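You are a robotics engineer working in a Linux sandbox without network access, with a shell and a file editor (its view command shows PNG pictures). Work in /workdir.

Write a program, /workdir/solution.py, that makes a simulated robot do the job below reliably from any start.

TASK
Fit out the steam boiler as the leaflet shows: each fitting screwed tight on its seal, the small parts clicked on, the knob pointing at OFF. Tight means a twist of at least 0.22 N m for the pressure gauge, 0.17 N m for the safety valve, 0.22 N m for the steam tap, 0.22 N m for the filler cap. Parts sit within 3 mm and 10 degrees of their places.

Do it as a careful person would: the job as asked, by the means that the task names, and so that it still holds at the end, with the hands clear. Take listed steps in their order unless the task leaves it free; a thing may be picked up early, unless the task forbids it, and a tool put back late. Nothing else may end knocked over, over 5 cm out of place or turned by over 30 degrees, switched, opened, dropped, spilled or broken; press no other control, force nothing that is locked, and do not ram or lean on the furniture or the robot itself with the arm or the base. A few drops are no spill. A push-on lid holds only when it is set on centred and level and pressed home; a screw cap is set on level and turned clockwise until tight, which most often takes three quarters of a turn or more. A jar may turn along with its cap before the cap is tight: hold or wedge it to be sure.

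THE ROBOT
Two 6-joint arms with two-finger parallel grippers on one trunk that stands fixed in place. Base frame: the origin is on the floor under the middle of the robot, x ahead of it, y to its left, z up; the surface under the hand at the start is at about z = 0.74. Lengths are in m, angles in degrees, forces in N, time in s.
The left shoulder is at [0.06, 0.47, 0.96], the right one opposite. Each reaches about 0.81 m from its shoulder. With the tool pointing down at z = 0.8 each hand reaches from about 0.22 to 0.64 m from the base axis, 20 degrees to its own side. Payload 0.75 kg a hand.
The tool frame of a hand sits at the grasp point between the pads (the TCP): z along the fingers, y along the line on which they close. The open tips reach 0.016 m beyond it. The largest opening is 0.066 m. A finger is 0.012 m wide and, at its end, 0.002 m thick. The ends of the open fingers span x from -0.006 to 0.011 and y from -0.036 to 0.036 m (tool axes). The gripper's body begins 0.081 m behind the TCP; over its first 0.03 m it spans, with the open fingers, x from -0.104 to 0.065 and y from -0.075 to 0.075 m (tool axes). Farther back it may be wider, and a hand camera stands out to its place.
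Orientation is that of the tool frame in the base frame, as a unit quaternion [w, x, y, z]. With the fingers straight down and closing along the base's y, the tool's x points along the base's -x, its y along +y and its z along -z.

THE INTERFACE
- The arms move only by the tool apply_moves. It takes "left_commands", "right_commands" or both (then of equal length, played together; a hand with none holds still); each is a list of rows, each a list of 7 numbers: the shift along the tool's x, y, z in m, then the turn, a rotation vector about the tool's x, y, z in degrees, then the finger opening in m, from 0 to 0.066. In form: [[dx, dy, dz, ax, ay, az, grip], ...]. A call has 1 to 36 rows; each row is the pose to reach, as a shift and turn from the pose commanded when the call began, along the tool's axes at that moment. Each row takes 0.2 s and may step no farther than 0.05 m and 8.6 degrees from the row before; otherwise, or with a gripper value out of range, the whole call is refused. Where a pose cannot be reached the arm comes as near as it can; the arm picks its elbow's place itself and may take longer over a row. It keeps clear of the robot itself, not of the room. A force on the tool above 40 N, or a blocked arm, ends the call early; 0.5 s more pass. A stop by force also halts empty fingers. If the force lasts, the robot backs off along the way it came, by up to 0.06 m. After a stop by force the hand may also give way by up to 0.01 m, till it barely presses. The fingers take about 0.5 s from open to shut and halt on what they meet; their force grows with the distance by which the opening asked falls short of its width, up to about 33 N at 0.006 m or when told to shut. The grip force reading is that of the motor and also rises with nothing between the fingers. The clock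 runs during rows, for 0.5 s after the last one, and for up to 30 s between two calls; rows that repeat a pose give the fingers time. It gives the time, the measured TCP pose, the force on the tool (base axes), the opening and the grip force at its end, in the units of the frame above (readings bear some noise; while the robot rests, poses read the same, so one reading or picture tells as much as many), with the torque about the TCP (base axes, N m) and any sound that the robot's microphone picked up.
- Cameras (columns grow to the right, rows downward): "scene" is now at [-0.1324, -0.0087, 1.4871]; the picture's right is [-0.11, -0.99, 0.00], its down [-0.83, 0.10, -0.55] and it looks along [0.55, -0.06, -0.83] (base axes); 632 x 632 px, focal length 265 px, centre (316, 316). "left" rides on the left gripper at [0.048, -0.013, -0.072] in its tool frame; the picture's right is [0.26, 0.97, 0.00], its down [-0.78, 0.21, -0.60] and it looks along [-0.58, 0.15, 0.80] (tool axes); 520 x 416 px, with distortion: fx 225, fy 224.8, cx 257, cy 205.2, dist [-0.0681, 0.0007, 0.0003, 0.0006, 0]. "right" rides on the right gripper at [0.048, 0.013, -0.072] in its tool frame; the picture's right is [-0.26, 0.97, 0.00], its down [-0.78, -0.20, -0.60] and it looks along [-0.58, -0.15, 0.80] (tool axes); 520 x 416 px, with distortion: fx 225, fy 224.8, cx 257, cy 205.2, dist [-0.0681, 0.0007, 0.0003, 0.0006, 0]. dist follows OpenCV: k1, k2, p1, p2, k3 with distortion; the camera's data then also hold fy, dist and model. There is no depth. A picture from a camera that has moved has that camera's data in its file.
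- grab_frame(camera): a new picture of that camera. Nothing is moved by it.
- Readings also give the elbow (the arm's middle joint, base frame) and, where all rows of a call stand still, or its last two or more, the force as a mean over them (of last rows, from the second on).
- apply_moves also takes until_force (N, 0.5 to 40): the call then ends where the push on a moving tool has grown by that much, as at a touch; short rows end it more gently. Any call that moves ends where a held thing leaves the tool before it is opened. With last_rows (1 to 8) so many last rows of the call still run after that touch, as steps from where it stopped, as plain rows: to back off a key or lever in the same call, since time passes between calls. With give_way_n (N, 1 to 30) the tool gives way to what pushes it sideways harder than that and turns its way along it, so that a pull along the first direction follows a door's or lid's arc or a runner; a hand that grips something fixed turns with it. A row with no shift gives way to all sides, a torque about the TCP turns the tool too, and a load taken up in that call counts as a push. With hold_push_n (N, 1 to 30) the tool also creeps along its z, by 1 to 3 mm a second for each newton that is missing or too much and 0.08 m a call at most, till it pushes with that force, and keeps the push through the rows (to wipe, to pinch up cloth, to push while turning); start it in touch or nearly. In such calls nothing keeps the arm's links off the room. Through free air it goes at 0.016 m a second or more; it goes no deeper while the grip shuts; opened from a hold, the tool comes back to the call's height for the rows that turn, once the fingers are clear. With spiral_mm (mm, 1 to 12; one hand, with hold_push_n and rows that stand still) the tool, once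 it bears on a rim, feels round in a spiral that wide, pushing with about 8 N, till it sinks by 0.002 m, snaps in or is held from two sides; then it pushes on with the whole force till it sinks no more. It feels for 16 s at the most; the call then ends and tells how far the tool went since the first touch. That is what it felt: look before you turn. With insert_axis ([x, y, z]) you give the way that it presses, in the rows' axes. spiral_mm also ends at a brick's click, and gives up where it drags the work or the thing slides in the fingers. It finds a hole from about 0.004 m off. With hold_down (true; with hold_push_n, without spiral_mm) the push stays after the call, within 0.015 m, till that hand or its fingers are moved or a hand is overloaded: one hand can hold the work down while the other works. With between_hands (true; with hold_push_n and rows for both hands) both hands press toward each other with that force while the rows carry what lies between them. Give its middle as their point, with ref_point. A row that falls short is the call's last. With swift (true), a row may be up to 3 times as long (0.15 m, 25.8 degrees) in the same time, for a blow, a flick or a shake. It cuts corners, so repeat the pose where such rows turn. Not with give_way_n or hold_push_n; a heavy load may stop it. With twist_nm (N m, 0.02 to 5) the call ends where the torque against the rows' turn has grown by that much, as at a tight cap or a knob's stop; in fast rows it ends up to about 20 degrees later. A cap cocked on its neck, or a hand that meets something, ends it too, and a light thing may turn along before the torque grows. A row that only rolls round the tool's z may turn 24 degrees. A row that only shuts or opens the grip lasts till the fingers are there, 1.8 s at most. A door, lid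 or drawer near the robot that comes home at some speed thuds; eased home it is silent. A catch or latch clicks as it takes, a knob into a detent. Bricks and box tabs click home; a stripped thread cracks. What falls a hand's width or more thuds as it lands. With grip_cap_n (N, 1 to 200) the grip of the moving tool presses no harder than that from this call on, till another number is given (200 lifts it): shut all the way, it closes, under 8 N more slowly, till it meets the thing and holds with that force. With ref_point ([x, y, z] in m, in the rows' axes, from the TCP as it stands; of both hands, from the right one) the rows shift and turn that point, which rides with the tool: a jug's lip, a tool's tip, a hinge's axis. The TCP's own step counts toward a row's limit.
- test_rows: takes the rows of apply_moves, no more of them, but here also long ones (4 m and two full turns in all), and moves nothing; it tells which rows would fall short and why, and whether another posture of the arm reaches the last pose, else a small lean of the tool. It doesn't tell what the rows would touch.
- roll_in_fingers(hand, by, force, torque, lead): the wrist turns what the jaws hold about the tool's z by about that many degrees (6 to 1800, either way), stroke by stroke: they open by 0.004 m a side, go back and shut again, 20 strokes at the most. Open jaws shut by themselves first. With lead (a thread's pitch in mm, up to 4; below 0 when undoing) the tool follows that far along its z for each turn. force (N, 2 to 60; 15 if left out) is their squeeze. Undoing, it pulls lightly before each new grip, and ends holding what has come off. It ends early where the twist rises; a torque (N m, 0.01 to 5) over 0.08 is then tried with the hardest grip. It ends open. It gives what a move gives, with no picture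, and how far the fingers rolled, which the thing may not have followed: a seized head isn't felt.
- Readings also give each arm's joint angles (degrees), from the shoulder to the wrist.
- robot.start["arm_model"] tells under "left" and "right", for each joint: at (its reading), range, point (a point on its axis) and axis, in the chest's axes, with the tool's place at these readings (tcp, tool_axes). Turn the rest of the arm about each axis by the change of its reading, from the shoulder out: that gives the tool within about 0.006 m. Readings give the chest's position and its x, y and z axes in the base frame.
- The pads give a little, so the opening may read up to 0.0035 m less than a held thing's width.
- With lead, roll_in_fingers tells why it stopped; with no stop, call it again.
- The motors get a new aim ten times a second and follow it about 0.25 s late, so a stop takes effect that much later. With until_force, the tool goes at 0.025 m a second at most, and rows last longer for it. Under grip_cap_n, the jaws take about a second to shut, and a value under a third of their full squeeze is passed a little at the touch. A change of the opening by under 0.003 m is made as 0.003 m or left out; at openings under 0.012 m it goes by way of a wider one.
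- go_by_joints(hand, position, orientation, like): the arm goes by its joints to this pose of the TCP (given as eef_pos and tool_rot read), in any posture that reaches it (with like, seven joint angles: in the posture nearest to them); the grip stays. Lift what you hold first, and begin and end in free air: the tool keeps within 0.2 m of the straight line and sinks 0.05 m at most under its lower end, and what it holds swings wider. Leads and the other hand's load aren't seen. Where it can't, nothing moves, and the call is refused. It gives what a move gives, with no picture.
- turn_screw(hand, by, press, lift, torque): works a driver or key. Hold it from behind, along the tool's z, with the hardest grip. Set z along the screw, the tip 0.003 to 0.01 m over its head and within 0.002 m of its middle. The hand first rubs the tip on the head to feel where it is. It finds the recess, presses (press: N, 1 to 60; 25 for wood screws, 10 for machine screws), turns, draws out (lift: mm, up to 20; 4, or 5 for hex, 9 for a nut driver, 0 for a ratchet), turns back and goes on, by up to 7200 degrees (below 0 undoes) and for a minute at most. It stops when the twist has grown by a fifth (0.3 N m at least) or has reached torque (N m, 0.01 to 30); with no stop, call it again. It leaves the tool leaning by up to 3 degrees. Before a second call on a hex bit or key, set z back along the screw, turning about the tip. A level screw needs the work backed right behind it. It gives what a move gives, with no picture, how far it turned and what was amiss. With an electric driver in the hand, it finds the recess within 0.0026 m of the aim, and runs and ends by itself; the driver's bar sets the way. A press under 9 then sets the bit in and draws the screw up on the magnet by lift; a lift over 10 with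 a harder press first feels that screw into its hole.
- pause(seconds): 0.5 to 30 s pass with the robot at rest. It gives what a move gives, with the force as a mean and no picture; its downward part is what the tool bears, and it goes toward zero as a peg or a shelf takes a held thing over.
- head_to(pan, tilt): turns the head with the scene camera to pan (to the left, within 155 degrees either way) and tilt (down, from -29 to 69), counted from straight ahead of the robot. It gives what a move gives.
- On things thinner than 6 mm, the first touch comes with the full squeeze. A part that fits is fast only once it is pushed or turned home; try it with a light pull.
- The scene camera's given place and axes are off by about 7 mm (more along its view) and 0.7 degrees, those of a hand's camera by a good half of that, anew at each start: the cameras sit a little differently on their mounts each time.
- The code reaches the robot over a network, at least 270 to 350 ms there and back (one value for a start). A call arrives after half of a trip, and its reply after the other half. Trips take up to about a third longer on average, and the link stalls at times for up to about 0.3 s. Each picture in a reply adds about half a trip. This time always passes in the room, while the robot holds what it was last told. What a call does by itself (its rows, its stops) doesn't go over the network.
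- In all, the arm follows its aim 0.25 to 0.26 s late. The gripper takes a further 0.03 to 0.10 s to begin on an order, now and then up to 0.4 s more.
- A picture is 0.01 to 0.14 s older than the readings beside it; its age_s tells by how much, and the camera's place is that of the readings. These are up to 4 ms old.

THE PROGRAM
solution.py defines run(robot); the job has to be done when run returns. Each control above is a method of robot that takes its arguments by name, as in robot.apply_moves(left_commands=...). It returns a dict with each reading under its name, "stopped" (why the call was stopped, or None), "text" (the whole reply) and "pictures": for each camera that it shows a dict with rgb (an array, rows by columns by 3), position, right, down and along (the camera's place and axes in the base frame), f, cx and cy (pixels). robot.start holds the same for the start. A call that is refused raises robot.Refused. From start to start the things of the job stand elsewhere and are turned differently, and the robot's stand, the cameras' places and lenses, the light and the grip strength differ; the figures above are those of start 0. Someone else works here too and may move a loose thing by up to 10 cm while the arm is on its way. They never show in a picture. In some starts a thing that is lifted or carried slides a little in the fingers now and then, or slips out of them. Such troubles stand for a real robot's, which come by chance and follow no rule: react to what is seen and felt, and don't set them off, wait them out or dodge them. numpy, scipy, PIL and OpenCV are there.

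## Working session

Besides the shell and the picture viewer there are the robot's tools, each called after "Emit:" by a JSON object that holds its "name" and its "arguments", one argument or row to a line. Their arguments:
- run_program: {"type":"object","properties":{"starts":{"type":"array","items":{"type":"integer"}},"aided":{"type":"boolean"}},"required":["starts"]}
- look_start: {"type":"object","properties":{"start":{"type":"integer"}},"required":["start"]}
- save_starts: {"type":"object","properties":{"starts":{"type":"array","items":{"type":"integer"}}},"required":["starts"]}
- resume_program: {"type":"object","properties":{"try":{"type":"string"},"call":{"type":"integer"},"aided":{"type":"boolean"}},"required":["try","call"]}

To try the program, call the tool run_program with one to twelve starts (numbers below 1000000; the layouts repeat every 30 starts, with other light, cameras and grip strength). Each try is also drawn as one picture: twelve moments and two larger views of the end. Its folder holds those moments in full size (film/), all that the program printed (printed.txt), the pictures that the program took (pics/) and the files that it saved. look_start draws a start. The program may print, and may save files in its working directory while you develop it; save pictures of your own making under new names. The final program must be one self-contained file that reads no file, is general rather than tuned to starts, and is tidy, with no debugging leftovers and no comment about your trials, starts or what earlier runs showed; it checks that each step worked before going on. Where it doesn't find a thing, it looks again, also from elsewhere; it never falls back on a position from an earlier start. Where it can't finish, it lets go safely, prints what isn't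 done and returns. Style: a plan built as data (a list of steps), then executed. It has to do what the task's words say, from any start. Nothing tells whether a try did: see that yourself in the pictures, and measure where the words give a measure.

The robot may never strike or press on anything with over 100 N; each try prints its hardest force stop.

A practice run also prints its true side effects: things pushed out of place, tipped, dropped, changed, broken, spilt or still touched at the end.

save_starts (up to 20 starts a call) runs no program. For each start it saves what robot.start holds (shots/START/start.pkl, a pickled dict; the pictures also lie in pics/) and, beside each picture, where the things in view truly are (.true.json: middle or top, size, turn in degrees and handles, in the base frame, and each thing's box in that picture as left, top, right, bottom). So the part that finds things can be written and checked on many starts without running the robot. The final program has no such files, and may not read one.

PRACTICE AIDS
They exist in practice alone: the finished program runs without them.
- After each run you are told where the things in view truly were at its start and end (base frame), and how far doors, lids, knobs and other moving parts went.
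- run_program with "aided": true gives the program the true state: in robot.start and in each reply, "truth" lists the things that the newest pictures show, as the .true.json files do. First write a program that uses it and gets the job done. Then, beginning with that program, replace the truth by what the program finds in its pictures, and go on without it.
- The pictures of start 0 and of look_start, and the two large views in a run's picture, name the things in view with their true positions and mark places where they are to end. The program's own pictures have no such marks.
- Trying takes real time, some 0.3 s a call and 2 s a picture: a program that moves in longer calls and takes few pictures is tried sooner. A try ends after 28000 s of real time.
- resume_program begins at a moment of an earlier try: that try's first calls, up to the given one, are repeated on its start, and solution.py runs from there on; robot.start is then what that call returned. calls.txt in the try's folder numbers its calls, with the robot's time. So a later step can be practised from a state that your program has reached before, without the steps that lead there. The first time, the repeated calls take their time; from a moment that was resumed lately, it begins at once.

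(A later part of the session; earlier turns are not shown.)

```bash
cd /workdir && cat src/h_moves.py src/i_grasps.py src/j_hands.py
```

```text
# ---------------------------------------------------------------------------- getting about and looking round

UNKNOWN_CLUTTER = slab((230, 900), (-700, 700), (740, 815))
SURVEY_POINTS = GRID[::7, ::7].reshape(-1, 2)


class Mover(World):
    """Moves one arm at a time, while the other waits aside."""

    def rest_posture(self, side):
        return solve(side, from_above(side, [0.30, 0.42 * SIGN[side], 1.06]))

    def balls(self, arm):
        balls = hand_balls(max(arm.grip, arm.width))
        if arm.held is None:
            return balls
        points = np.vstack([bulk.moved(arm.in_hand).surface() for bulk in arm.held.bulks])
        return np.vstack([balls, np.c_[points, np.full(len(points), 0.002)]])

    def go(self, arm, q, bulks=None):
        """Takes an arm to these joint angles by a free way."""
        for other in self.arms.values():
            if other is not arm and np.abs(other.q - self.rest_posture(other.side))[:3].max() > 12:
                self.travel(other, self.rest_posture(other.side), bulks)
        self.travel(arm, q, bulks)

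    def travel(self, arm, q, bulks):
        bulks = self.bulks() if bulks is None else bulks
        if not arm.in_step:
            arm.jump(arm.q)
        for margin in (0.028, 0.015, 0.006):
            path = route(arm, arm.q, q, self.balls(arm), bulks, margin)
            if path is not None:
                break
        else:
            raise Trouble(f'no free way for the {arm.side} arm')
        if not arm.follow(path[1:], pace=0.9 if margin > 0.02 else 0.5):
            raise Trouble(f'the {arm.side} arm was stopped on its way')

    def sweep(self, arm, points, worth, views, distance, most, bulks):
        """Takes pictures of those points that the views so far show least, while that pays."""
        for _ in range(most):
            wanted = worth * 0.3 ** self.coverage(views, points, distance)
            gain, q = self.vantage(arm, points, wanted, distance, bulks)
            if gain < 0.02 * worth.sum():
                return
            self.go(arm, q, bulks)
            views.append(self.look(arm))
            self.calibrate_on_boiler(views[-1])

    def survey(self):
        """Calibrates both arms on the boiler and finds what lies on the table."""
        views = [self.view_of(arm, self.robot.start['pictures'][side]) for side, arm in self.arms.items()]
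        for view in views:
            self.calibrate_mount(view)
        for side, arm in self.arms.items():
            arm.jump(self.rest_posture(side))
        if not self.find_fixtures(self.robot.grab_frame(camera='scene')['pictures']['scene']):
            raise Trouble('the boiler is not in sight')
        for view in views:
            self.calibrate_on_boiler(view, searching=True)
        table = np.c_[SURVEY_POINTS, self.floor(SURVEY_POINTS) + 0.015]
        for side, arm in self.arms.items():
            own = [view for view in views if view.side == side and view.shows_boiler]
            for distance in (0.3, 0.24, 0.22, 0.2, 0.2, 0.24, 0.24):
                if len(own) < 5:
                    marks, bulks = apply(self.boiler, BOILER_MARKS.centres), self.bulks() + [UNKNOWN_CLUTTER]
                    self.go(arm, self.vantage(arm, marks + 0.005 * UP, np.ones(len(marks)), distance, bulks, own)[1], bulks)
                    views.append(self.look(arm))
                    own += [views[-1]] * self.calibrate_on_boiler(views[-1], searching=len(own) < 4)
            if len(own) < 4:
                raise Trouble(f'the {side} camera cannot make out the boiler')
            worth = ramp(table[:, 1] * SIGN[side], -0.08, 0.02) * (norm(table - SHOULDER[side], axis=1) < 0.8) \
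                * (table[:, 2] < 0.8) * (LEAFLET_BULK.moved(self.leaflet).distance(table) > 0.02)
            self.sweep(arm, table, worth * ramp(np.abs(table[:, 1]), 0.7, 0.55), views, 0.3, 7, bulks)
        self.calibrate_afresh(views)
        self.identify(views)


# ---------------------------------------------------------------------------- choosing how to take a thing

LEANS = np.arange(-135, 136, 7.5)
PINCH = TIP - [0, 0, 0.007]
HOVER = 0.04
REGRASP_COST = 2.0


def grasps(thing):
    """Tool poses in the thing's frame, by their lean from its axis and their azimuth about it."""
    return shift(z=thing.hold[0] * MM) @ rot('z', AZIMUTHS) @ rot('y', 180 - LEANS[:, None]) @ pose(-PINCH)


def opening(thing, play):
    return min(WIDE, 2 * (thing.hold[1] * MM + play))


def awkwardness(arm, tools, width, bulks, lifts=(0, 0.015, HOVER)):
    """The cost of coming straight down to each tool pose; infinite where there is no reach or no room."""
    flat = tools.reshape(-1, 4, 4)
    cost = (angle_between(flat[:, :3, 2], -UP) / 60) ** 2
    cost[cost > 1.4] = np.inf
    spare, room = np.full(len(flat), 99.0), np.full(len(flat), 1.0)
    q = arm.joints_for(flat)
    cost += ramp(q[:, 2], 70, 40) ** 2 + ramp(q[:, 4], 35, 15) ** 2
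    for lift in lifts:
        open_ = np.isfinite(cost)
        spare[open_] = np.minimum(spare[open_], slack(arm.joints_for(pose(UP * lift) @ flat[open_])))
        cost[spare < 0] = np.inf
    for lift in lifts:
        open_ = np.isfinite(cost)
        if open_.any():
            room[open_] = np.minimum(room[open_], clearance(pose(UP * lift) @ flat[open_], hand_balls(width), bulks))
        cost[room < 1 * MM] = np.inf
    return (cost + ramp(spare, 16, 0) ** 2 + 2 * ramp(room, 9 * MM, 0) ** 2).reshape(tools.shape[:-2])


class Planner(Mover):
    """Chooses the arm, the grasp and any stop on the table by which a thing gets to its place."""

    def grasp_costs(self, thing, T, bulks, play=0.006):
        tools = T @ grasps(thing)
        return np.array([awkwardness(arm, tools, opening(thing, play), bulks) for arm in self.arms.values()])

    def by_spin(self, thing, T, spins, bulks, stroke=0):
        """The poses that T gives at these steps of spin, and what each grasp costs there."""
        costs = self.grasp_costs(thing, T, bulks, 0.004)
        costs = np.max([np.roll(costs, k, -1) for k in range(stroke + 1)], 0)
        return [(T @ rot('z', AZIMUTHS[k]), np.roll(costs, -k, -1)) for k in spins]

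    def free_spots(self, thing, bulks):
        """Free places on the table: one between the arms and one in front of each."""
        points = np.c_[GRID[8::3, ::3].reshape(-1, 2), np.full(GRID[8::3, ::3].size // 2, TABLE + 0.01)]
        inland = -TABLE_TOP.moved(self.boiler).distance(points) - 0.015
        room = np.min([inland] + [bulk.distance(points) for bulk in bulks], 0) - thing.shape.radius
        crowding = np.where(room > 0.006, 0.08 * ramp(room, 0.05, 0), np.inf)
        far = [norm(points - SHOULDER[side], axis=1) for side in SIDES]
        wishes = [np.maximum(*far)] + [norm(points[:, :2] - (0.42, 0.33 * SIGN[side]), axis=1) / 3 for side in SIDES]
        return [points[np.argmin(wish + crowding), :2] for wish in wishes]

    def stops(self, thing, bulks):
        """The poses in which the thing could be set down on its way, with the grasps' costs."""
        every, found = range(len(AZIMUTHS)), []
        for x, y in self.free_spots(thing, bulks):
            for tilt in thing.tilts:
                T = thing.resting(tilt, 0, 0, TABLE)
                if tilt == 0:
                    found += self.by_spin(thing, shift(x, y) @ T, every, bulks)
                elif tilt < 160 and thing.period != 360:
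                    for yaw in range(0, 360, 30):
                        found += self.by_spin(thing, shift(x, y) @ rot('z', yaw) @ T, every, bulks)
                elif tilt < 160 and abs(angle_between(thing.T[:3, 2], UP) - tilt) < 15:
                    T = T @ rot('z', 180 - heading(thing.T[2, :2]))
                    for yaw in range(0, 360, 30):
                        found += self.by_spin(thing, shift(x, y) @ rot('z', yaw) @ T, [0], bulks)
        return found

    def plan_transfer(self, thing, goals, bulks):
        """The first carry of the cheapest way to one of the goals: cost, arm, grasp, pose to set the thing at,
        and whether that is a goal."""
        G, step = grasps(thing), thing.hold[2]
        fits = clearance(shift(z=2) @ G, hand_balls(opening(thing, 0.002)),
                         [bulk.moved(shift(z=2)) for bulk in thing.bulks]).reshape(G.shape[:2]) > 0
        fits &= (AZIMUTHS % step == 0) if step else True
        taking = self.grasp_costs(thing, thing.T, bulks + [bulk.moved(thing.T) for bulk in thing.bulks])
        own = np.where(fits, 0, np.inf)
        places = goals
        onward = 2 * np.array([cost for _, cost in goals]) + own
        if (taking + onward).min() > REGRASP_COST + 1:
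            stops = self.stops(thing, bulks)
            places, there = goals + stops, np.array([cost for _, cost in stops], np.float32) + own.astype(np.float32)
            for _ in range(2):
                rest = (there + onward.min(0)).min((1, 2, 3), keepdims=True)
                onward = np.vstack([onward[:len(goals)], there + rest + REGRASP_COST])
        total = taking + onward
        place, side, lean, azimuth = np.unravel_index(total.argmin(), total.shape)
        return total.min(), self.arms[SIDES[side]], G[lean, azimuth], places[place][0], place < len(goals)


# ---------------------------------------------------------------------------- taking and setting down


def above(T, height):
    return pose(UP * height) @ T


def unspun(T, like):
    """T turned about its own axis to be as near as it can to another pose."""
    return T @ rot('z', heading(T[:3, :3].T @ like[:3, 0]))


class Handler(Planner):
    """Takes things, carries them and sets them down, looking before and after."""

    def set_grip(self, arm, width, force=200):
        arm.grip = width
        arm.command([arm.aim], wait=1, grip_cap_n=force)

    def confirm(self, thing, views):
        """Refits a resting thing to close views of it."""
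        doubt = self.rest_doubt(thing, thing.T, 0.003, 4) * [1, 1, 1, 1.5, 1.5, 1, 1]
        T, outlines = self.refine(thing, thing.T, views, doubt, reaches=(9, 7, 5, 3, 2, 2))
        self.report('confirm', thing, T, views, outlines)
        if agreement(outlines) < 0.25:
            raise Trouble(f'the {thing.name} is not where it was')
        thing.T = T

    def take(self, arm, thing, grasp):
        planned, views = thing.T, []
        arm.grip = opening(thing, 0.007)
        self.go(arm, arm.joints_for(above(planned @ grasp, HOVER)))
        for height in (0.016, 0.008):
            views.append(self.look(arm))
            self.confirm(thing, views)
            target = (thing.T if thing.hold[2] else unspun(thing.T, planned)) @ grasp
            self.slide(arm, above(target, height), 0.1)
        arm.home_in(target, PINCH, 0.8 * MM)
        self.set_grip(arm, 0, thing.squeeze)
        if abs(arm.width + 0.001 - 2 * thing.hold[1] * MM) > 0.005:
            raise Trouble(f'the fingers missed the {thing.name}')
        in_hand = inverse(arm.tool) @ thing.T
        arm.held, arm.in_hand = thing, shift(y=-apply(in_hand, UP * thing.hold[0] * MM)[1]) @ in_hand
        self.slide(arm, above(arm.tool, HOVER), 0.12)
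        self.check_hand(arm, self.look(arm))

    def slide(self, arm, T, pace=0.3):
        if not arm.slide(T, pace=pace):
            raise Trouble(f'the {arm.side} arm was stopped')

    def check_hand(self, arm, view):
        """Measures how the held thing sits between the fingers."""
        thing, back, guess = arm.held, inverse(arm.mount), arm.in_hand
        pinch, doubt = apply(inverse(guess), PINCH), np.array([2 * MM, 0.5 * MM, 2 * MM, 1.5, 5, 1.5, 4])
        target = (view, thing.shape, lambda x: back @ vary(guess, pinch, x), self.bodies(view, [thing]))
        x, _, outlines = fit([target], np.diag(doubt) ** 2, reaches=(9, 7, 5, 3, 2, 2))
        self.report('hand', thing, arm.tool @ vary(guess, pinch, x), [view], outlines)
        if agreement(outlines) < 0.12:
            raise Trouble(f'the {thing.name} is not seen in the hand')
        arm.in_hand = view.in_hand = vary(guess, pinch, x)

    def let_go(self, arm, play=0.004):
        thing = arm.held
        thing.T, arm.held = arm.tool @ arm.in_hand, None
        self.set_grip(arm, opening(thing, play), thing.squeeze)
        self.slide(arm, above(arm.tool, HOVER))

    def set_down(self, arm, place):
        """Sets the held thing on the table."""
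        tip = apply(arm.in_hand, arm.held.middle)
        self.go(arm, arm.joints_for(above(place @ inverse(arm.in_hand), HOVER)))
        self.check_hand(arm, self.look(arm))
        target = place @ inverse(arm.in_hand)
        self.slide(arm, above(target, 0.008), 0.15)
        arm.home_in(above(target, -0.0005), tip, 3 * MM, tries=6)
        thing = arm.held
        self.let_go(arm)
        thing.T = place
        self.confirm(thing, [self.look(arm)])

    def boiler_seen(self, view, site):
        """The boiler's pose as this one view shows it, which holds for small moves of that arm."""
        guess, back, centre = self.boiler, inverse(self.camera(view)), np.r_[SITES[site], 0] * MM
        doubt = np.array([1.5 * MM] * 3 + [0.5] * 3 + [0.01])
        target = (view, BOILER, lambda x: back @ vary(guess, centre, x), self.boiler_target(view)[3])
        x, _, outlines = fit([target], np.diag(doubt) ** 2, reaches=(5, 3, 2, 2))
        self.report('boiler', None, x, [view], outlines)
        return vary(guess, centre, x)

    def line_up(self, arm, site, seat, entry):
        """Brings the held thing upright over a site, its lower end just above the entry; returns the tool pose
        at which it would sit on its seat, given in the boiler's frame."""
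        clear = entry - seat[2, 3]
        self.go(arm, arm.joints_for(above(self.boiler @ seat @ inverse(arm.in_hand), clear + 0.03)))
        for height, across in ((0.012, 3 * MM), (0.002, 0.6 * MM)):
            view = self.look(arm)
            self.check_hand(arm, view)
            seated = self.boiler_seen(view, site) @ seat @ inverse(arm.in_hand)
            arm.home_in(above(seated, clear + height), arm.in_hand[:3, 3], across)
        return seated
```

```bash
cd /workdir && cat src/g_world.py
```

```text
# ---------------------------------------------------------------------------- what is known of the scene

# The unknowns of the calibration, with their usual sizes: for each arm its joint offsets, its camera's
# mount and its footing; then the height and tilt of the robot's stand, and the boiler's shift and turn.
ARM_DOUBT = [1.0, 0.6, 0.6, 3.0, 2.0, 3.5] + [3.5 * MM] * 3 + [0.35] * 3 + [1.5 * MM] * 3 + [0.15] * 2
DOUBT = np.diag(ARM_DOUBT * 2 + [2 * MM, 0.3, 0.3, 0.012, 0.012, 1.2]) ** 2
OWN = {'left': slice(0, 17), 'right': slice(17, 34)}
CELL = 0.004
AZIMUTHS = np.arange(0, 360, 15)
LIKELY, SURE = 0.38, 0.72
GRID = np.stack(np.meshgrid(np.arange(0.235, 0.83, CELL), np.arange(-0.66, 0.66, CELL), indexing='ij'), -1)


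def from_above(side, point, tilt=0.0, azimuth=0.0, roll=0.0):
    """A tool pose pointing down at a point, leaning outward from the shoulder or by an azimuth from that."""
    outward = heading(np.asarray(point) - SHOULDER[side])
    return shift(*np.moveaxis(point, -1, 0)) @ rot('z', outward + azimuth) @ rot('y', 180 - tilt) @ rot('z', roll)


class World:
    """The arms' true joint angles, the boiler's place and the things' places, all worked out from pictures."""

    def __init__(self, robot):
        self.robot = robot
        self.arms = {side: Arm(robot, side) for side in SIDES}
        self.things = make_things()
        self.views, self.rng = [], np.random.default_rng(0)
        self.errors, self.doubt = np.zeros(len(DOUBT)), DOUBT
        self.first_views = {}
        self.boiler_guess = self.leaflet = None

    # The calibration

    def mount(self, side, errors):
        return nudge(nominal_mount(side), errors[..., OWN[side]][..., 6:12])

    def stand(self, side, errors):
        zero = 0 * errors[..., :1]
        footing = nudge(np.eye(4), np.concatenate([errors[..., OWN[side]][..., 12:], zero], -1), SHOULDER[side])
        whole = np.concatenate([zero, zero, errors[..., 34:37], zero], -1)
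        return nudge(np.eye(4), whole, np.array([0.45, 0, TABLE])) @ footing

    def camera(self, view, errors=None):
        errors = self.errors if errors is None else errors
        tool = forward(view.side, view.read + errors[..., OWN[view.side]][..., :6])
        return self.stand(view.side, errors) @ tool @ self.mount(view.side, errors)

    def boiler_at(self, errors):
        return shift(errors[..., 37], errors[..., 38]) @ self.boiler_guess @ rot('z', errors[..., 39])

    @property
    def boiler(self):
        return self.boiler_at(self.errors)

    def adopt(self, errors, doubt):
        self.errors, self.doubt = errors, doubt
        for side, arm in self.arms.items():
            arm.offset, arm.mount, arm.stand = errors[OWN[side]][:6], self.mount(side, errors), self.stand(side, errors)

    def calibrate(self, targets, search_with=(), least=0.25):
        """Updates the calibration from (view, shape, place, others), if the pictures bear the fit out."""
        targets = [(view, shape, lambda x, place=place: place(self.errors + x), others)
                   for view, shape, place, others in targets]
        start, reaches = None, (3, 2, 2)
        if search_with:
            backdrops = [Backdrop(view, others) for view, _, _, others in targets]
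            seeds = self.rng.multivariate_normal(0 * self.errors, 0.6 * self.doubt, 500)
            start, _ = search(lambda x: np.mean([backdrop.overlap(shape, target[2](x)) for backdrop, target, shapes
                                                 in zip(backdrops, targets, search_with) for shape in shapes], 0),
                              0.3 * self.doubt, seeds, rounds=10)
            reaches = (9, 7, 5, 4, 3, 2, 2)
        x, doubt, outlines = fit(targets, self.doubt, start, reaches)
        trusted = bool(agreement(outlines) > least and sum(outline.support for outline in outlines) > 40)
        if trusted:
            self.adopt(self.errors + x, doubt)
        return trusted

    def finger_targets(self, view):
        return [(view, finger, lambda errors, s=s: inverse(self.mount(view.side, errors)) @ shift(y=s * view.width / 2),
                 self.hand_bodies(view)[2:]) for finger, s in zip(FINGER, (1, -1))]

    def boiler_target(self, view):
        others = [body for body in self.bodies(view) if body[0] is not BOILER]
        return view, BOILER, lambda errors: inverse(self.camera(view, errors)) @ self.boiler_at(errors), others

    def calibrate_mount(self, view):
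        """Fits the camera's mount to the open fingers in its picture."""
        self.first_views[view.side] = view
        found = self.calibrate(self.finger_targets(view), [[finger] for finger in FINGER])
        clear = np.isinf(Backdrop(view, self.hand_bodies(view)).distance)
        view.past_fingers = cv2.erode(clear.astype(np.uint8), np.ones((7, 7))) > 0
        return found

    def calibrate_on_boiler(self, view, searching=False):
        view.shows_boiler = self.calibrate([self.boiler_target(view)], [[BOILER, BOILER_MARKS]] * searching)
        return view.shows_boiler

    def calibrate_afresh(self, views):
        """Solves for the whole calibration from all these views at once."""
        targets = [self.boiler_target(view) for view in views if view.shows_boiler]
        targets += [target for view in views for target in self.finger_targets(view)]
        errors, doubt, _ = fit(targets, DOUBT, self.errors, (4, 3, 2, 2))
        self.adopt(errors, doubt)

    def find_fixtures(self, picture):
        """A first place for the boiler, and the leaflet's, from a picture of the head camera."""
        view = View(picture)
        back = inverse(pose(picture['position'], np.array([picture['right'], picture['down'], picture['along']]).T))
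        backdrop = Backdrop(view, [])

        def place(x, height):
            return shift(x[..., 0], x[..., 1], height + x[..., 2]) @ rot('z', x[..., 3])

        def locate(shapes, xs, ys, height, turn_doubt):
            seeds = np.array([(x, y, 0, 0) for x in xs for y in ys])
            doubt = np.diag([0.008, 0.008, 0.005, turn_doubt]) ** 2
            x, score = search(lambda x: np.mean([backdrop.overlap(shape, back @ place(x, height))
                                                 for shape in shapes], 0), doubt, seeds)
            x += fit([(view, shapes[0], lambda dx: back @ place(x + dx, height), [])], doubt)[0]
            return place(x * [1, 1, 0, 1], height), score

        across = np.arange(-0.2, 0.21, 0.012)
        boiler, score = locate([BOILER, BOILER_MARKS], np.arange(0.36, 0.61, 0.012), across, TABLE + BOILER_HEIGHT, 1)
        self.boiler_guess = pose(boiler[:3, 3])
        self.leaflet = locate([LEAFLET], np.arange(0.64, 0.79, 0.02), across[::2], TABLE, 4)[0]
        return score > 0.25

    # What stands where

    def placed(self, without=()):
        held = [arm.held for arm in self.arms.values()]
        return [thing for thing in self.things.values()
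                if thing.T is not None and thing not in without and thing not in held]

    def bulks(self, without=()):
        bulks = ROOM_BULKS + [LEAFLET_BULK.moved(self.leaflet)] + [bulk.moved(self.boiler) for bulk in BOILER_BULKS]
        return bulks + [bulk.moved(thing.T) for thing in self.placed(without) for bulk in thing.bulks]

    def hand_bodies(self, view):
        back = inverse(self.arms[view.side].mount)
        return [(shape, back @ shift(y=s * view.width / 2)) for pair in (FINGER, KNUCKLE)
                for shape, s in zip(pair, (1, -1))]

    def bodies(self, view, without=()):
        """All known bodies in the frame of a view's camera."""
        back = inverse(self.camera(view))
        bodies = self.hand_bodies(view) + [(BOILER, back @ self.boiler), (BOILER_FOOT, back @ self.boiler),
                                           (LEAFLET, back @ self.leaflet), (OFF_TABLE, back @ self.boiler)]
        if view.held is not None and view.held not in without:
            bodies.append((view.held.shape, inverse(self.arms[view.side].mount) @ view.in_hand))
        return bodies + [(thing.shape, back @ thing.T) for thing in self.placed(without)]

    def floor(self, xy):
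        """The height of what a thing would rest on at these places."""
        supports = [BOILER_BULKS[0].moved(self.boiler)]
        supports += [bulk.moved(thing.T) for thing in self.placed() if thing.colour == WOOD for bulk in thing.bulks]
        height = np.full(xy.shape[:-1], TABLE)
        for bulk in supports:
            inside = bulk.distance(np.concatenate([xy, np.full(height.shape + (1,), bulk.T[2, 3])], -1)) < 0
            height = np.maximum(height, inside * (bulk.T[2, 3] + bulk.half[2]))
        return height

    # Looking

    def view_of(self, arm, picture):
        view = View(picture)
        view.side, view.read, view.width = arm.side, arm.read, arm.width
        view.held, view.in_hand = arm.held, arm.in_hand
        self.views = self.views[-29:] + [view]
        return view

    def look(self, arm):
        return self.view_of(arm, self.robot.grab_frame(camera=arm.side)['pictures'][arm.side])

    def sharpness(self, side, camera, points, distance):
        """From 0 to 1, how well a hand's camera at that pose shows each point, past its open fingers."""
        view = self.first_views[side]
        local = apply(inverse(camera), points)
        pixels, far = view.project(local), norm(local, axis=1)
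        shows = view.contains(pixels, 20) & (local[:, 2] > 0.6 * far) & view.past_fingers[view.cells(pixels, 4)]
        rays = unit(points - camera[:3, 3])
        for solid, T in ((BOILER_BOX, self.boiler), (LEAFLET.solids[0], self.leaflet)):
            shows &= solid.hit(apply(inverse(T), camera[:3, 3]), rays @ T[:3, :3]) > far
        return shows * np.minimum(1, (distance / far) ** 2) * ramp(-rays[:, 2], 0.2, 0.65)

    def coverage(self, views, points, distance):
        return sum(self.sharpness(view.side, self.camera(view), points, distance) for view in views)

    def vantage(self, arm, points, worth, distance, bulks, unlike=()):
        """How much of what is worth seeing an empty hand's camera can show, and from which joint angles;
        postures like those of the given views count less."""
        count, uniform = 2000, self.rng.uniform
        back = uniform(0.7, 1.25, count) * distance - 0.075
        tools = from_above(arm.side, points[self.rng.choice(len(points), count, p=worth / worth.sum())],
                           uniform(0, 55, count), uniform(-130, 130, count), uniform(-180, 180, count)) \
            @ shift(uniform(-0.05, 0.4, count) * back - 0.01, 0, -back)
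        q = arm.joints_for(tools)
        usable = np.flatnonzero((slack(q) > 2) & (tools[:, 1, 3] * SIGN[arm.side] > -0.15))[:250]
        if len(usable):
            usable = usable[clearance(tools[usable], hand_balls(WIDE), bulks) > 0.022][:110]
        gains = np.array([worth @ self.sharpness(arm.side, tools[i] @ arm.mount, points, distance) for i in usable])
        gains /= 1 + np.abs(q[usable] - arm.q).max(1) / 700
        for view in unlike:
            gains *= ramp(norm((q[usable] - view.read) * [2, 1.5, 1.5, 1, 1, 0.7], axis=1), 10, 130)
        return (gains.max(), q[usable[gains.argmax()]]) if len(gains) else (0.0, None)

    # Finding things

    def refine(self, thing, T, views, doubt, shape=None, reaches=(6, 5, 4, 3, 2, 2)):
        """The pose near T at which the thing's outline lies on the pictures' edges, and how well it does."""
        shape, centre = shape or thing.shape, thing.middle
        scenes = [(view, inverse(self.camera(view)), self.bodies(view, [thing])) for view in views]
        x, _, outlines = fit([(view, shape, lambda x, back=back: back @ vary(T, centre, x), others)
                              for view, back, others in scenes], np.diag(doubt) ** 2, reaches=reaches)
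        return vary(T, centre, x), outlines

    def best_spin(self, thing, T, views, shape):
        """T turned about its axis to where a spout, a mark or a corner shows."""
        spins = [T @ rot('z', angle) for angle in np.arange(0, thing.period, 90 if thing.colour == WOOD else 20)]
        scenes = [(view, inverse(self.camera(view)), self.bodies(view, [thing])) for view in views]
        return max(spins or [T], key=lambda spin: sum(Outline(view, shape, back @ spin, others, 3).support
                                                      for view, back, others in scenes))

    def rest_doubt(self, thing, T, spread, swing):
        """How far a resting thing may be from T, in the order of vary(); on level ground its tilt is known."""
        rim = apply(T, thing.middle)[:2] + thing.shape.radius * rot('z', AZIMUTHS)[:, :2, 0]
        uneven = thing.colour != WOOD and thing.name not in PEG_SEATS and np.ptp(self.floor(rim)) > 0.003
        lying = abs(T[2, 2]) < 0.8
        tipping = 4 if uneven else 2 if lying else 0.3
        return np.array([spread, spread, (4 if uneven else 2) * MM, tipping, tipping, swing if lying else 0.1, 10])

    def sightings(self, thing, backdrops):
        """The places where most views show a patch of the thing's colour."""
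        height = thing.resting(thing.tilts[0], 0, 0, 0)
        height = apply(height, thing.shape.skin[0][thing.shape.skin[2] == thing.colour])[:, 2].mean()
        points = np.dstack([GRID, self.floor(GRID) + height])
        seen = weight = 0
        for backdrop in backdrops:
            local = apply(inverse(self.camera(backdrop.view)), points)
            shows, likeness = backdrop.evidence(local, thing.colour)
            shows = shows / (norm(local, axis=-1) ** 2 + 0.05) * 0.1
            seen, weight = seen + shows * likeness, weight + shows
        size = 0.4 * thing.shape.radius / CELL
        near, wide = (cv2.GaussianBlur(seen / (weight + 0.15), (0, 0), size * k) for k in (1, 2.5))
        response = near - 0.7 * wide
        peaks = (response == cv2.dilate(response, np.ones((2 * int(2 * size) + 3,) * 2))) & (response > 0.06)
        return GRID[peaks][np.argsort(-response[peaks])[:4]]

    def try_at(self, thing, xy, tilt, backdrops):
        """The merit of the best pose for the thing resting near xy at that tilt, and that pose."""
        T, shape = thing.resting(tilt, *xy, self.floor(xy)), thing.whole
        probes = apply(T, shape.centre) + 0.6 * shape.radius * np.vstack([np.eye(3), -np.eye(3)[:2]])
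        shown = [self.coverage([backdrop.view], probes, 0.1).mean() for backdrop in backdrops]
        backdrops = [backdrops[i] for i in np.argsort(shown)[::-1][:3] if shown[i] > 0.15 * max(shown)]
        if not backdrops:
            return 0.0, None
        views, lying = [backdrop.view for backdrop in backdrops], 20 < tilt < 160
        backs = [inverse(self.camera(view)) for view in views]

        def overlap(poses):
            return np.mean([backdrop.overlap(shape, back @ poses) for backdrop, back in zip(backdrops, backs)], 0)

        yaws, spins = range(0, 360 if lying else 1, 20), range(0, thing.period or 1, 90 if lying else 15)
        seeds = np.array([(0, 0, 0, 0, 0, yaw, spin) for yaw in yaws for spin in spins], float)
        doubt = self.rest_doubt(thing, T, 0.002 + 0.12 * shape.radius, 12)
        x, score = search(lambda x: overlap(vary(T, thing.middle, x)), np.diag(doubt) ** 2, seeds)
        best = (0.0, None)
        for flip in (0, 180)[:1 + lying]:
            if score > 0.1 and best[0] < SURE:
                found, _ = self.refine(thing, vary(T, thing.middle, x + flip * np.eye(7)[5]), views, doubt, shape, (6, 4))
                found = self.best_spin(thing, found, views, shape)
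                found, outlines = self.refine(thing, found, views, doubt, shape, (4, 3, 2))
                merit = agreement(outlines) + 0.3 * overlap(found[None])[0] - 0.05 * (tilt != thing.tilts[0])
                best = max(best, (merit, found), key=lambda claim: claim[0])
        return best

    def claim(self, thing, backdrops):
        """The merit of the thing's likeliest pose in these views, and that pose."""
        places, board = list(self.sightings(thing, backdrops)), self.things['seal board']
        if thing.name in PEG_SEATS and board.T is not None:
            places.insert(0, (board.T @ PEG_SEATS[thing.name])[:2, 3])
        best = (0.0, None)
        for tilt in thing.tilts:
            for xy in places:
                if best[0] < SURE:
                    best = max(best, self.try_at(thing, xy, tilt, backdrops), key=lambda found: found[0])
        return best

    def identify(self, views):
        """Places the things that are not yet placed: the wooden ones in turn, then whichever shows best."""
        missing = [thing for thing in self.things.values() if thing.T is None]
        for group in [[t] for t in missing if t.colour == WOOD] + [[t for t in missing if t.colour != WOOD]]:
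            claims = {}
            while group:
                if len(claims) < len(group):
                    backdrops = [Backdrop(view, self.bodies(view)) for view in views]
                    claims.update({thing: self.claim(thing, backdrops) for thing in group if thing not in claims})
                winner = max(group, key=lambda thing: claims[thing][0])
                for thing in group: thing.merit = claims[thing][0]
                if claims[winner][0] < LIKELY:
                    break
                winner.T = claims.pop(winner)[1]
                group.remove(winner)
                claims = {thing: (merit, T) for thing, (merit, T) in claims.items() if T is None or norm(
                    apply(T, thing.middle) - winner.centre) > 0.7 * (thing.shape.radius + winner.shape.radius)}
```

```bash
cd /workdir && cat dev/rec.py dev/hlp.py dev/e16.py dev/sub.py dev/t32.py dev/mont.py
```

```text
import pickle, time, traceback
np.set_printoptions(precision=2, suppress=True, linewidth=200)
LOG=[]
class Rec:
    def __init__(s,r): s._r=r;s.start=r.start;s.Refused=r.Refused;s.last=r.start;s.truth={};LOG.append(('start',{},s._strip(r.start)))
    def _strip(s,o):
        d={k:v for k,v in o.items() if k!='pictures'}
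        t=o.get('truth') or []
        if isinstance(t,dict): t=t.get('things',[])
        for a in t: s.truth[a['name']]=a
        if 'time' in o: s.time=o['time']
        d['pictures']={c:{k:v for k,v in p.items() if k!='rgb'} for c,p in o.get('pictures',{}).items()};return d
    def __getattr__(s,n):
        def f(**k):
            o=getattr(s._r,n)(**k);LOG.append((n,k,s._strip(o)));s.last=o
            if o.get('stopped') and 'left the tool' not in o['stopped'] or 'out of reach' in o['text']: print('!!',ncalls(),(o.get('stopped') or str(extra(o)))[:90])
            return o
        return f
def extra(o): return [l for l in o['text'].split('\n') if not l.startswith(('left_','right_','chest','head pan','time','left joints allow','right joints allow'))]
def note(tag,**k): LOG.append(('note:'+tag,k,{}))
_command=Arm.command
def command(s,aims,*a,**k):
    b=(s.aim.copy(),s.read.copy());r=_command(s,aims,*a,**k);note('servo',h=s.side,aim0=b[0],read0=b[1],aims=np.array(aims),aim=s.aim.copy(),read=s.read.copy(),ok=r,held=s.held is not None,free=getattr(s,'free',True));return r
Arm.command=command
def run(robot):
    try: main(Rec(robot))
    except Exception: print(traceback.format_exc()[-1500:])
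    finally: pickle.dump(LOG,open('log.pkl','wb'))
TN=lambda n:n.replace('blue stopper','blue outlet stopper').replace(' lens',' lamp lens')
def ncalls(): return sum(1 for n,_,_ in LOG if not n.startswith('note') and n!='start')+Rec.base
Rec.base=0
def save(W,tag):
    d=dict(errors=W.errors,doubt=W.doubt,boiler_guess=W.boiler_guess,leaflet=W.leaflet,call=ncalls(),truth=W.robot.truth,
        things={n:(t.T,t.fitted) for n,t in W.things.items()},arms={s:(a.aim,a.in_step,a.lean,a.grip,a.held and a.held.name,a.in_hand) for s,a in W.arms.items()},
        first={s:(dict(rgb=v.rgb,f=v.focal[0],fy=v.focal[1],cx=v.middle[0],cy=v.middle[1],dist=v.distortion),v.past_fingers) for s,v in W.first_views.items()})
    pickle.dump(d,open('ck_%s.pkl'%tag,'wb'));print('ck',tag,d['call'])
def load(W,path):
    d=pickle.load(open('/workdir/runs/%s/ck_%s.pkl'%tuple(path.split(':')),'rb'));W.adopt(d['errors'],d['doubt']);W.boiler_guess,W.leaflet=d['boiler_guess'],d['leaflet'];Rec.base=d['call']
    if hasattr(W.robot,'truth'): W.robot.truth={**d['truth'],**W.robot.truth}
    for n,(T,f) in d['things'].items(): W.things[n].T,W.things[n].fitted=T,f
    for s,a in W.arms.items(): a.aim,a.in_step,a.lean,a.grip,h,a.in_hand=d['arms'][s];a.held=W.things.get(h)
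    for s,(p,m) in d['first'].items(): W.first_views[s]=View(p);W.first_views[s].past_fingers=m
NREP=[0]
def _report(W,kind,th,T,views,outs):
    v=views[-1];o=outs[-1];NREP[0]+=1
    note('fit',kind=kind,name=th and th.name,T=T,agree=agreement(outs),k=NREP[0],errors=W.errors,boiler=W.boiler,q=W.arms[v.side].q,side=v.side,in_hand=W.arms[v.side].in_hand)
    if th is None: s='%s'%(T[:6]*[1e3,1e3,1e3,1,1,1]).round(1)
    else:
        old=th.T if kind=='confirm' else W.arms[v.side].tool@W.arms[v.side].in_hand
        g=gap(T@pose(th.middle),old@pose(th.middle));t=W.robot.truth.get(TN(th.name),{})
        s='%s d=%s tilt %.1f (%s)'%(th.name,(g*[1e3,1e3,1e3,1,1,1]).round(1),angle_between(T[:3,2],UP),t.get('tilt'))
    if VERBOSE: print(' #%d %s %.2f %s'%(NREP[0],kind,agreement(outs),s))
    if th is not None and o.count and VERBOSE:
        uv=v.project(o.points);a,b=uv.min(0),uv.max(0);m=(a+b)/2;k=150/(max((b-a).max(),30)*.8)
        im=cv2.warpAffine(v.rgb[:,:,::-1].copy(),np.array([[k,0,150-k*m[0]],[0,k,150-k*m[1]]]),(300,300),flags=cv2.INTER_CUBIC)
        for p,g in zip(uv,o.weight*(np.abs(o.offset)<.8)): cv2.circle(im,tuple(((p-m)*k+150).round().astype(int)),1,(255,255,0) if g>.25 else (255,0,255),-1)
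        im=np.ascontiguousarray(im[::-1,::-1]);cv2.putText(im,'%d %s %.2f'%(NREP[0],kind,agreement(outs)),(3,14),0,.5,(255,255,255),1);cv2.imwrite('fit%03d.jpg'%NREP[0],im)
VERBOSE=True
World.report=_report
def st(arm,tag): print(' ',tag,'t%.0f w %.1f g %.1f F'%(arm.robot.time,arm.width*1e3,arm.squeeze),arm.force.round(0),[l for l in extra(arm.reply) if l.strip()][:3])
def goals_for(W,th,site,z,stroke=0):
    seat=shift(*np.array(SITES[site])*MM,z*MM)
    return W.by_spin(th,W.boiler@seat,range(24),W.bulks([th]),stroke)
def fetch(W,th,site,z,stroke=0):
    for _ in range(3):
        t=time.process_time();cost,arm,grasp,place,final=W.plan_transfer(th,goals_for(W,th,site,z,stroke),W.bulks([th]))
        assert np.isfinite(cost),'no plan'
        print(th.name,'cost %.1f'%cost,arm.side,'final',final,'tilts %.0f %.0f'%(angle_between((th.T@grasp)[:3,2],-UP),angle_between((place@grasp)[:3,2],-UP)),'cpu %.1f'%(time.process_time()-t))
        W.take(arm,th,grasp);st(arm,'taken')
        if final: return arm,inverse(W.boiler)@place
        W.set_down(arm,place)
def tr(robot,n): t=robot.truth[TN(n)];return '%s %s yaw %s tilt %s'%(n,t['centre'],t['yaw'],t['tilt'])
def raw(arm,rows,**k):
    r=arm.robot.apply_moves(**{arm.side+'_commands':rows},**k);arm.take_reading(r);print('  raw',{a:np.round(b,2).tolist() for a,b in k.items()},'t%.0f'%r['time'],(arm.tool[:3,3]*1e3).round(1),'w %.1f'%(arm.width*1e3),arm.force.round(0),[l for l in extra(r) if l.strip()][:3]);return r
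def top_look(W,arm,p,d=0.11):
    best=None
    for az in range(0,360,10):
        for tl in (0,8,16):
          for a2 in range(0,360 if tl else 1,45):
            C=pose(p)@rot('z',a2)@rot('y',tl)@rot('z',az)@rot('x',180)@shift(z=-d);T=C@inverse(arm.mount);q=arm.joints_for(T)
            s=min(slack(q),8)-tl*3
            if slack(q)>0 and (best is None or s>best[0]) and clearance(T,hand_balls(WIDE),W.bulks())[0]>.008: best=(s,q,tl)
    print('top look tilt',best[2]);arm.grip=WIDE;W.go(arm,best[1]);return W.look(arm)
def raw_up(arm,h=.04,g=None):
    up=arm.tool[:3,:3].T@UP;raw(arm,[list(up*h*k/4)+[0,0,0,arm.width if g is None else g] for k in (1,2,3,4)]);arm.in_step=False
def last_fit(run,kind,k=-1):
    return [kw for n,kw,o in pickle.load(open('/workdir/runs/%s/log.pkl'%run,'rb')) if n=='note:fit' and kw['kind']==kind][k]
def offset(W,arm,site):
    global VERBOSE
    keep,VERBOSE=VERBOSE,False
    v=W.look(arm);W.check_hand(arm,v);B=W.boiler_seen(v,site);X=inverse(B@shift(*np.array(SITES[site])*MM))@arm.tool@arm.in_hand;VERBOSE=keep
    print('   rel',(X[:3,3]*1e3).round(1),'axis',np.degrees(X[:2,2]).round(1),'tool',(arm.tool[:3,3]*1e3).round(1),tr(W.robot,arm.held.name));return X
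def approach(W,th,deeper=0):
    g=W.by_spin(th,above(th.T,.05),[0],[]);cost,arm,grasp,place,final=W.plan_transfer(th,g,W.bulks([th]))
    planned, views = th.T, []
    arm.grip = opening(th, 0.007);W.go(arm, arm.joints_for(above(planned @ grasp, HOVER)))
    for height in (0.016, 0.008):
        views.append(W.look(arm));W.confirm(th, views);target = above(unspun(th.T, planned) @ grasp,-deeper);W.slide(arm, above(target, height), 0.1)
    arm.home_in(target, PINCH, 0.8 * MM);return arm
def zz(arm,n,z0): t=arm.robot.truth[TN(n)];print('   up %.1f w %.1f g %.1f ring %s tilt %s'%((arm.tool[2,3]-z0)*1e3,arm.width*1e3,arm.squeeze,t['centre'],t['tilt']))
def push(W,arm,n,forces,look=False):
    base=arm.aim.copy();p=arm.in_hand[:3,3];T0=arm.tool@arm.in_hand
    for f in forces:
        ok=arm.command([base+arm.yielding(p,-UP*f)],pace=.1);t=W.robot.truth[TN(n)]
        print('   push',f,(gap(arm.tool@arm.in_hand,T0)*[1e3,1e3,1e3,1,1,1]).round(1),'F',arm.force.round(0),t['centre'],t['tilt'],[l for l in extra(arm.reply) if l.strip()][:2])
        if not ok: break
    return base
def sounds(arm): return [l for l in extra(arm.reply) if l.strip() and 'stops so far' not in l][:2]
def fresh(robot,ck='013_start0:survey'):
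    W=Handler(robot);load(W,ck)
    if ck.startswith('013'): W.boiler_guess=above(W.boiler_guess,.001)
    return W
def lower(W,arm,seated,n,steps,dz=.003):
    p=arm.in_hand[:3,3];last=9
    for k in range(steps):
        e=gap(seated@pose(p),arm.tool@pose(p))
        arm.step_down(e,dz,p);t=W.robot.truth[TN(n)];print('  step',(gap(arm.tool@pose(p),seated@pose(p))*[1e3,1e3,1e3,1,1,1]).round(1),t['centre'],t['yaw'],t['tilt'],arm.force.round(0),leans(arm),sounds(arm))
        h=arm.tool[2,3]
        if k>1 and abs(hs[-2]-h)<.0007 : break
        hs=[h,h] if k==0 else hs+[h]
def held(W): return W.arms['left' if W.arms['left'].held else 'right']
def twist(W,arm,n,axis_point,angle,steps=1,dz=0,**k):
    for _ in range(steps):
        A=arm.tool_at(arm.aim);c=apply(A@inverse(arm.tool),axis_point)
        path=arm.joints_for(np.array([nudge(A,[0,0,dz*f,0,0,angle*f],c) for f in np.linspace(0,1,int(abs(angle)/2)+2)[1:]]))
        ok=arm.command(path,pace=.5,**k);t=W.robot.truth[TN(n)];tq=np.array(arm.reply[arm.side+'_ft_torque'])
        print('  tw',t['centre'],t['yaw'],t['tilt'],'toolz %.1f head %.1f'%(arm.tool[2,3]*1e3,heading(arm.tool[:3,1])),'F',arm.force.round(0),'Tz %.2f Ttool %.2f'%(tq[2],tq@arm.tool[:3,2]),'lead',(arm.aim-arm.read).round(1),'slack %.0f'%slack(arm.q),sounds(arm))
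        if not ok: return False
    return True
def leans(arm): s,f=servo_model(arm.q);return ((arm.aim-arm.read+s)/f).round(1)
def peck(W,arm,site,seat,entry,n,depth=3*MM,tries=6,offs=None):
    for k in range(tries):
        off=np.array(offs[k])*MM if offs else np.zeros(2)
        seated=W.line_up(arm,site,shift(*off)@seat,entry);p=arm.in_hand[:3,3];e0=arm.error(seated,p)
        left=arm.sink(seated,p);e=arm.error(seated,p)
        print(' peck',k,'above',((off-e0[:2])*1e3).round(1),'end',((off-e[:2])*1e3).round(1),'z %.1f'%((left+seat[2,3])*1e3),tr(W.robot,n),arm.force.round(0),sounds(arm))
        if left+seat[2,3]<entry-depth and not offs: return seated
        W.slide(arm,above(arm.tool,entry+.02-left-seat[2,3]),.3)
def swing(W,arm,n,T0,c,a0,a1,dz=0,pace=.6,pr=True,**k):
    path=arm.joints_for(np.array([nudge(T0,[0,0,dz*f,0,0,a0+(a1-a0)*f],c) for f in np.linspace(0,1,int(abs(a1-a0)/2)+2)[1:]]))
    ok=arm.follow(path,pace=pace,**k);t=W.robot.truth[TN(n)];tq=np.array(arm.reply[arm.side+'_ft_torque']);e=gap(arm.tool,nudge(T0,[0,0,0,0,0,a1],c))
    if pr: print('  sw',a1,t['centre'],t['yaw'],t['tilt'],'err',(e*[1e3,1e3,1e3,1,1,1]).round(1),'w %.1f'%(arm.width*1e3),'F',arm.force.round(0),'Tz %.2f Tt %.2f'%(tq[2],tq@arm.tool[:3,2]),'roll lead %.1f'%(arm.aim-arm.read)[5],sounds(arm))
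    return ok
def main(robot):
    W=fresh(robot,'058_start1:on');n='filler cap';th=W.things[n];site='WATER';arm=held(W)
    print(arm.q.round(0));T0=arm.tool;c=apply(T0,PINCH)
    for a in range(0,-60,-20): swing(W,arm,n,T0,c,a,a-20)
    W.set_grip(arm,.060);swing(W,arm,n,T0,c,-60,180)
    for k in range(4):
        T0=above(T0,arm.tool[2,3]-T0[2,3]-.001)
        W.set_grip(arm,0,15)
        for a in range(180,-50,-60): swing(W,arm,n,T0,c,a,a-60,-.0005);T0=above(T0,-.0005)
        W.set_grip(arm,.060);swing(W,arm,n,T0,c,-60,180)
    save(W,'on')
def sub(f,a,b,n=1):
    f='/workdir/src/'+[x for x in __import__('os').listdir('/workdir/src') if x.startswith(f+'_')][0] if len(f)==1 else f
    s=open(f).read();assert a in s,(f,a);assert n==0 or s.count(a)==n,(f,a,s.count(a));open(f,'w').write(s.replace(a,b))
from lib import *
L=getlog(sys.argv[1]);name=sys.argv[2];i=0;out=[]
for n,k,o in L:
    if 'text' in o and n!='start':
        i+=1;t=things_of(o.get('truth')).get(name,{});h='left' if 'left_commands' in k or k.get('hand')=='left' or k.get('camera')=='left' else 'right'
        ex=[l for l in o['text'].split('\n') if l.startswith(('heard','stopped'))]
        out.append('%d %s %s %s'%(i,n[:5],len(k.get(h+'_commands',[])),(np.round(np.array(o[h+'_eef_pos'])*1e3,1),round(o[h+'_gripper_width']*1e3,1),round(o[h+'_grasp_force']),np.round(o[h+'_contact_force'])) if h+'_eef_pos' in o else '')+' %s %s %s'%(t.get('centre'),t.get('tilt'),[e[:60] for e in ex]))
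print('\n'.join(out[int(sys.argv[3]):int(sys.argv[4]) if len(sys.argv)>4 else None]).replace('array',''))
import sys,cv2,numpy as np
# usage: mont.py out scale cols rot files...
out=sys.argv[1];sc=float(sys.argv[2]);cols=int(sys.argv[3]);rot=int(sys.argv[4]);ims=[]
for f in sys.argv[5:]:
    crop=None
    if '@' in f: f,c=f.split('@');crop=[int(x) for x in c.split(',')]
    im=cv2.imread(f)
    if crop: im=im[crop[1]:crop[3],crop[0]:crop[2]]
    if rot: im=im[::-1,::-1]
    im=cv2.resize(im,None,fx=sc,fy=sc,interpolation=cv2.INTER_CUBIC if sc>=1 else cv2.INTER_AREA)
    cv2.putText(im,f.split('/')[-1][:-4],(2,12),0,0.45,(0,255,255),1)
    ims.append(im)
H=max(i.shape[0] for i in ims);W=max(i.shape[1] for i in ims)
rows=-(-len(ims)//cols)
M=np.zeros((rows*H,cols*W,3),np.uint8)
for k,i in enumerate(ims): M[k//cols*H:k//cols*H+i.shape[0],k%cols*W:k%cols*W+i.shape[1]]=i
cv2.imwrite(out,M)
```

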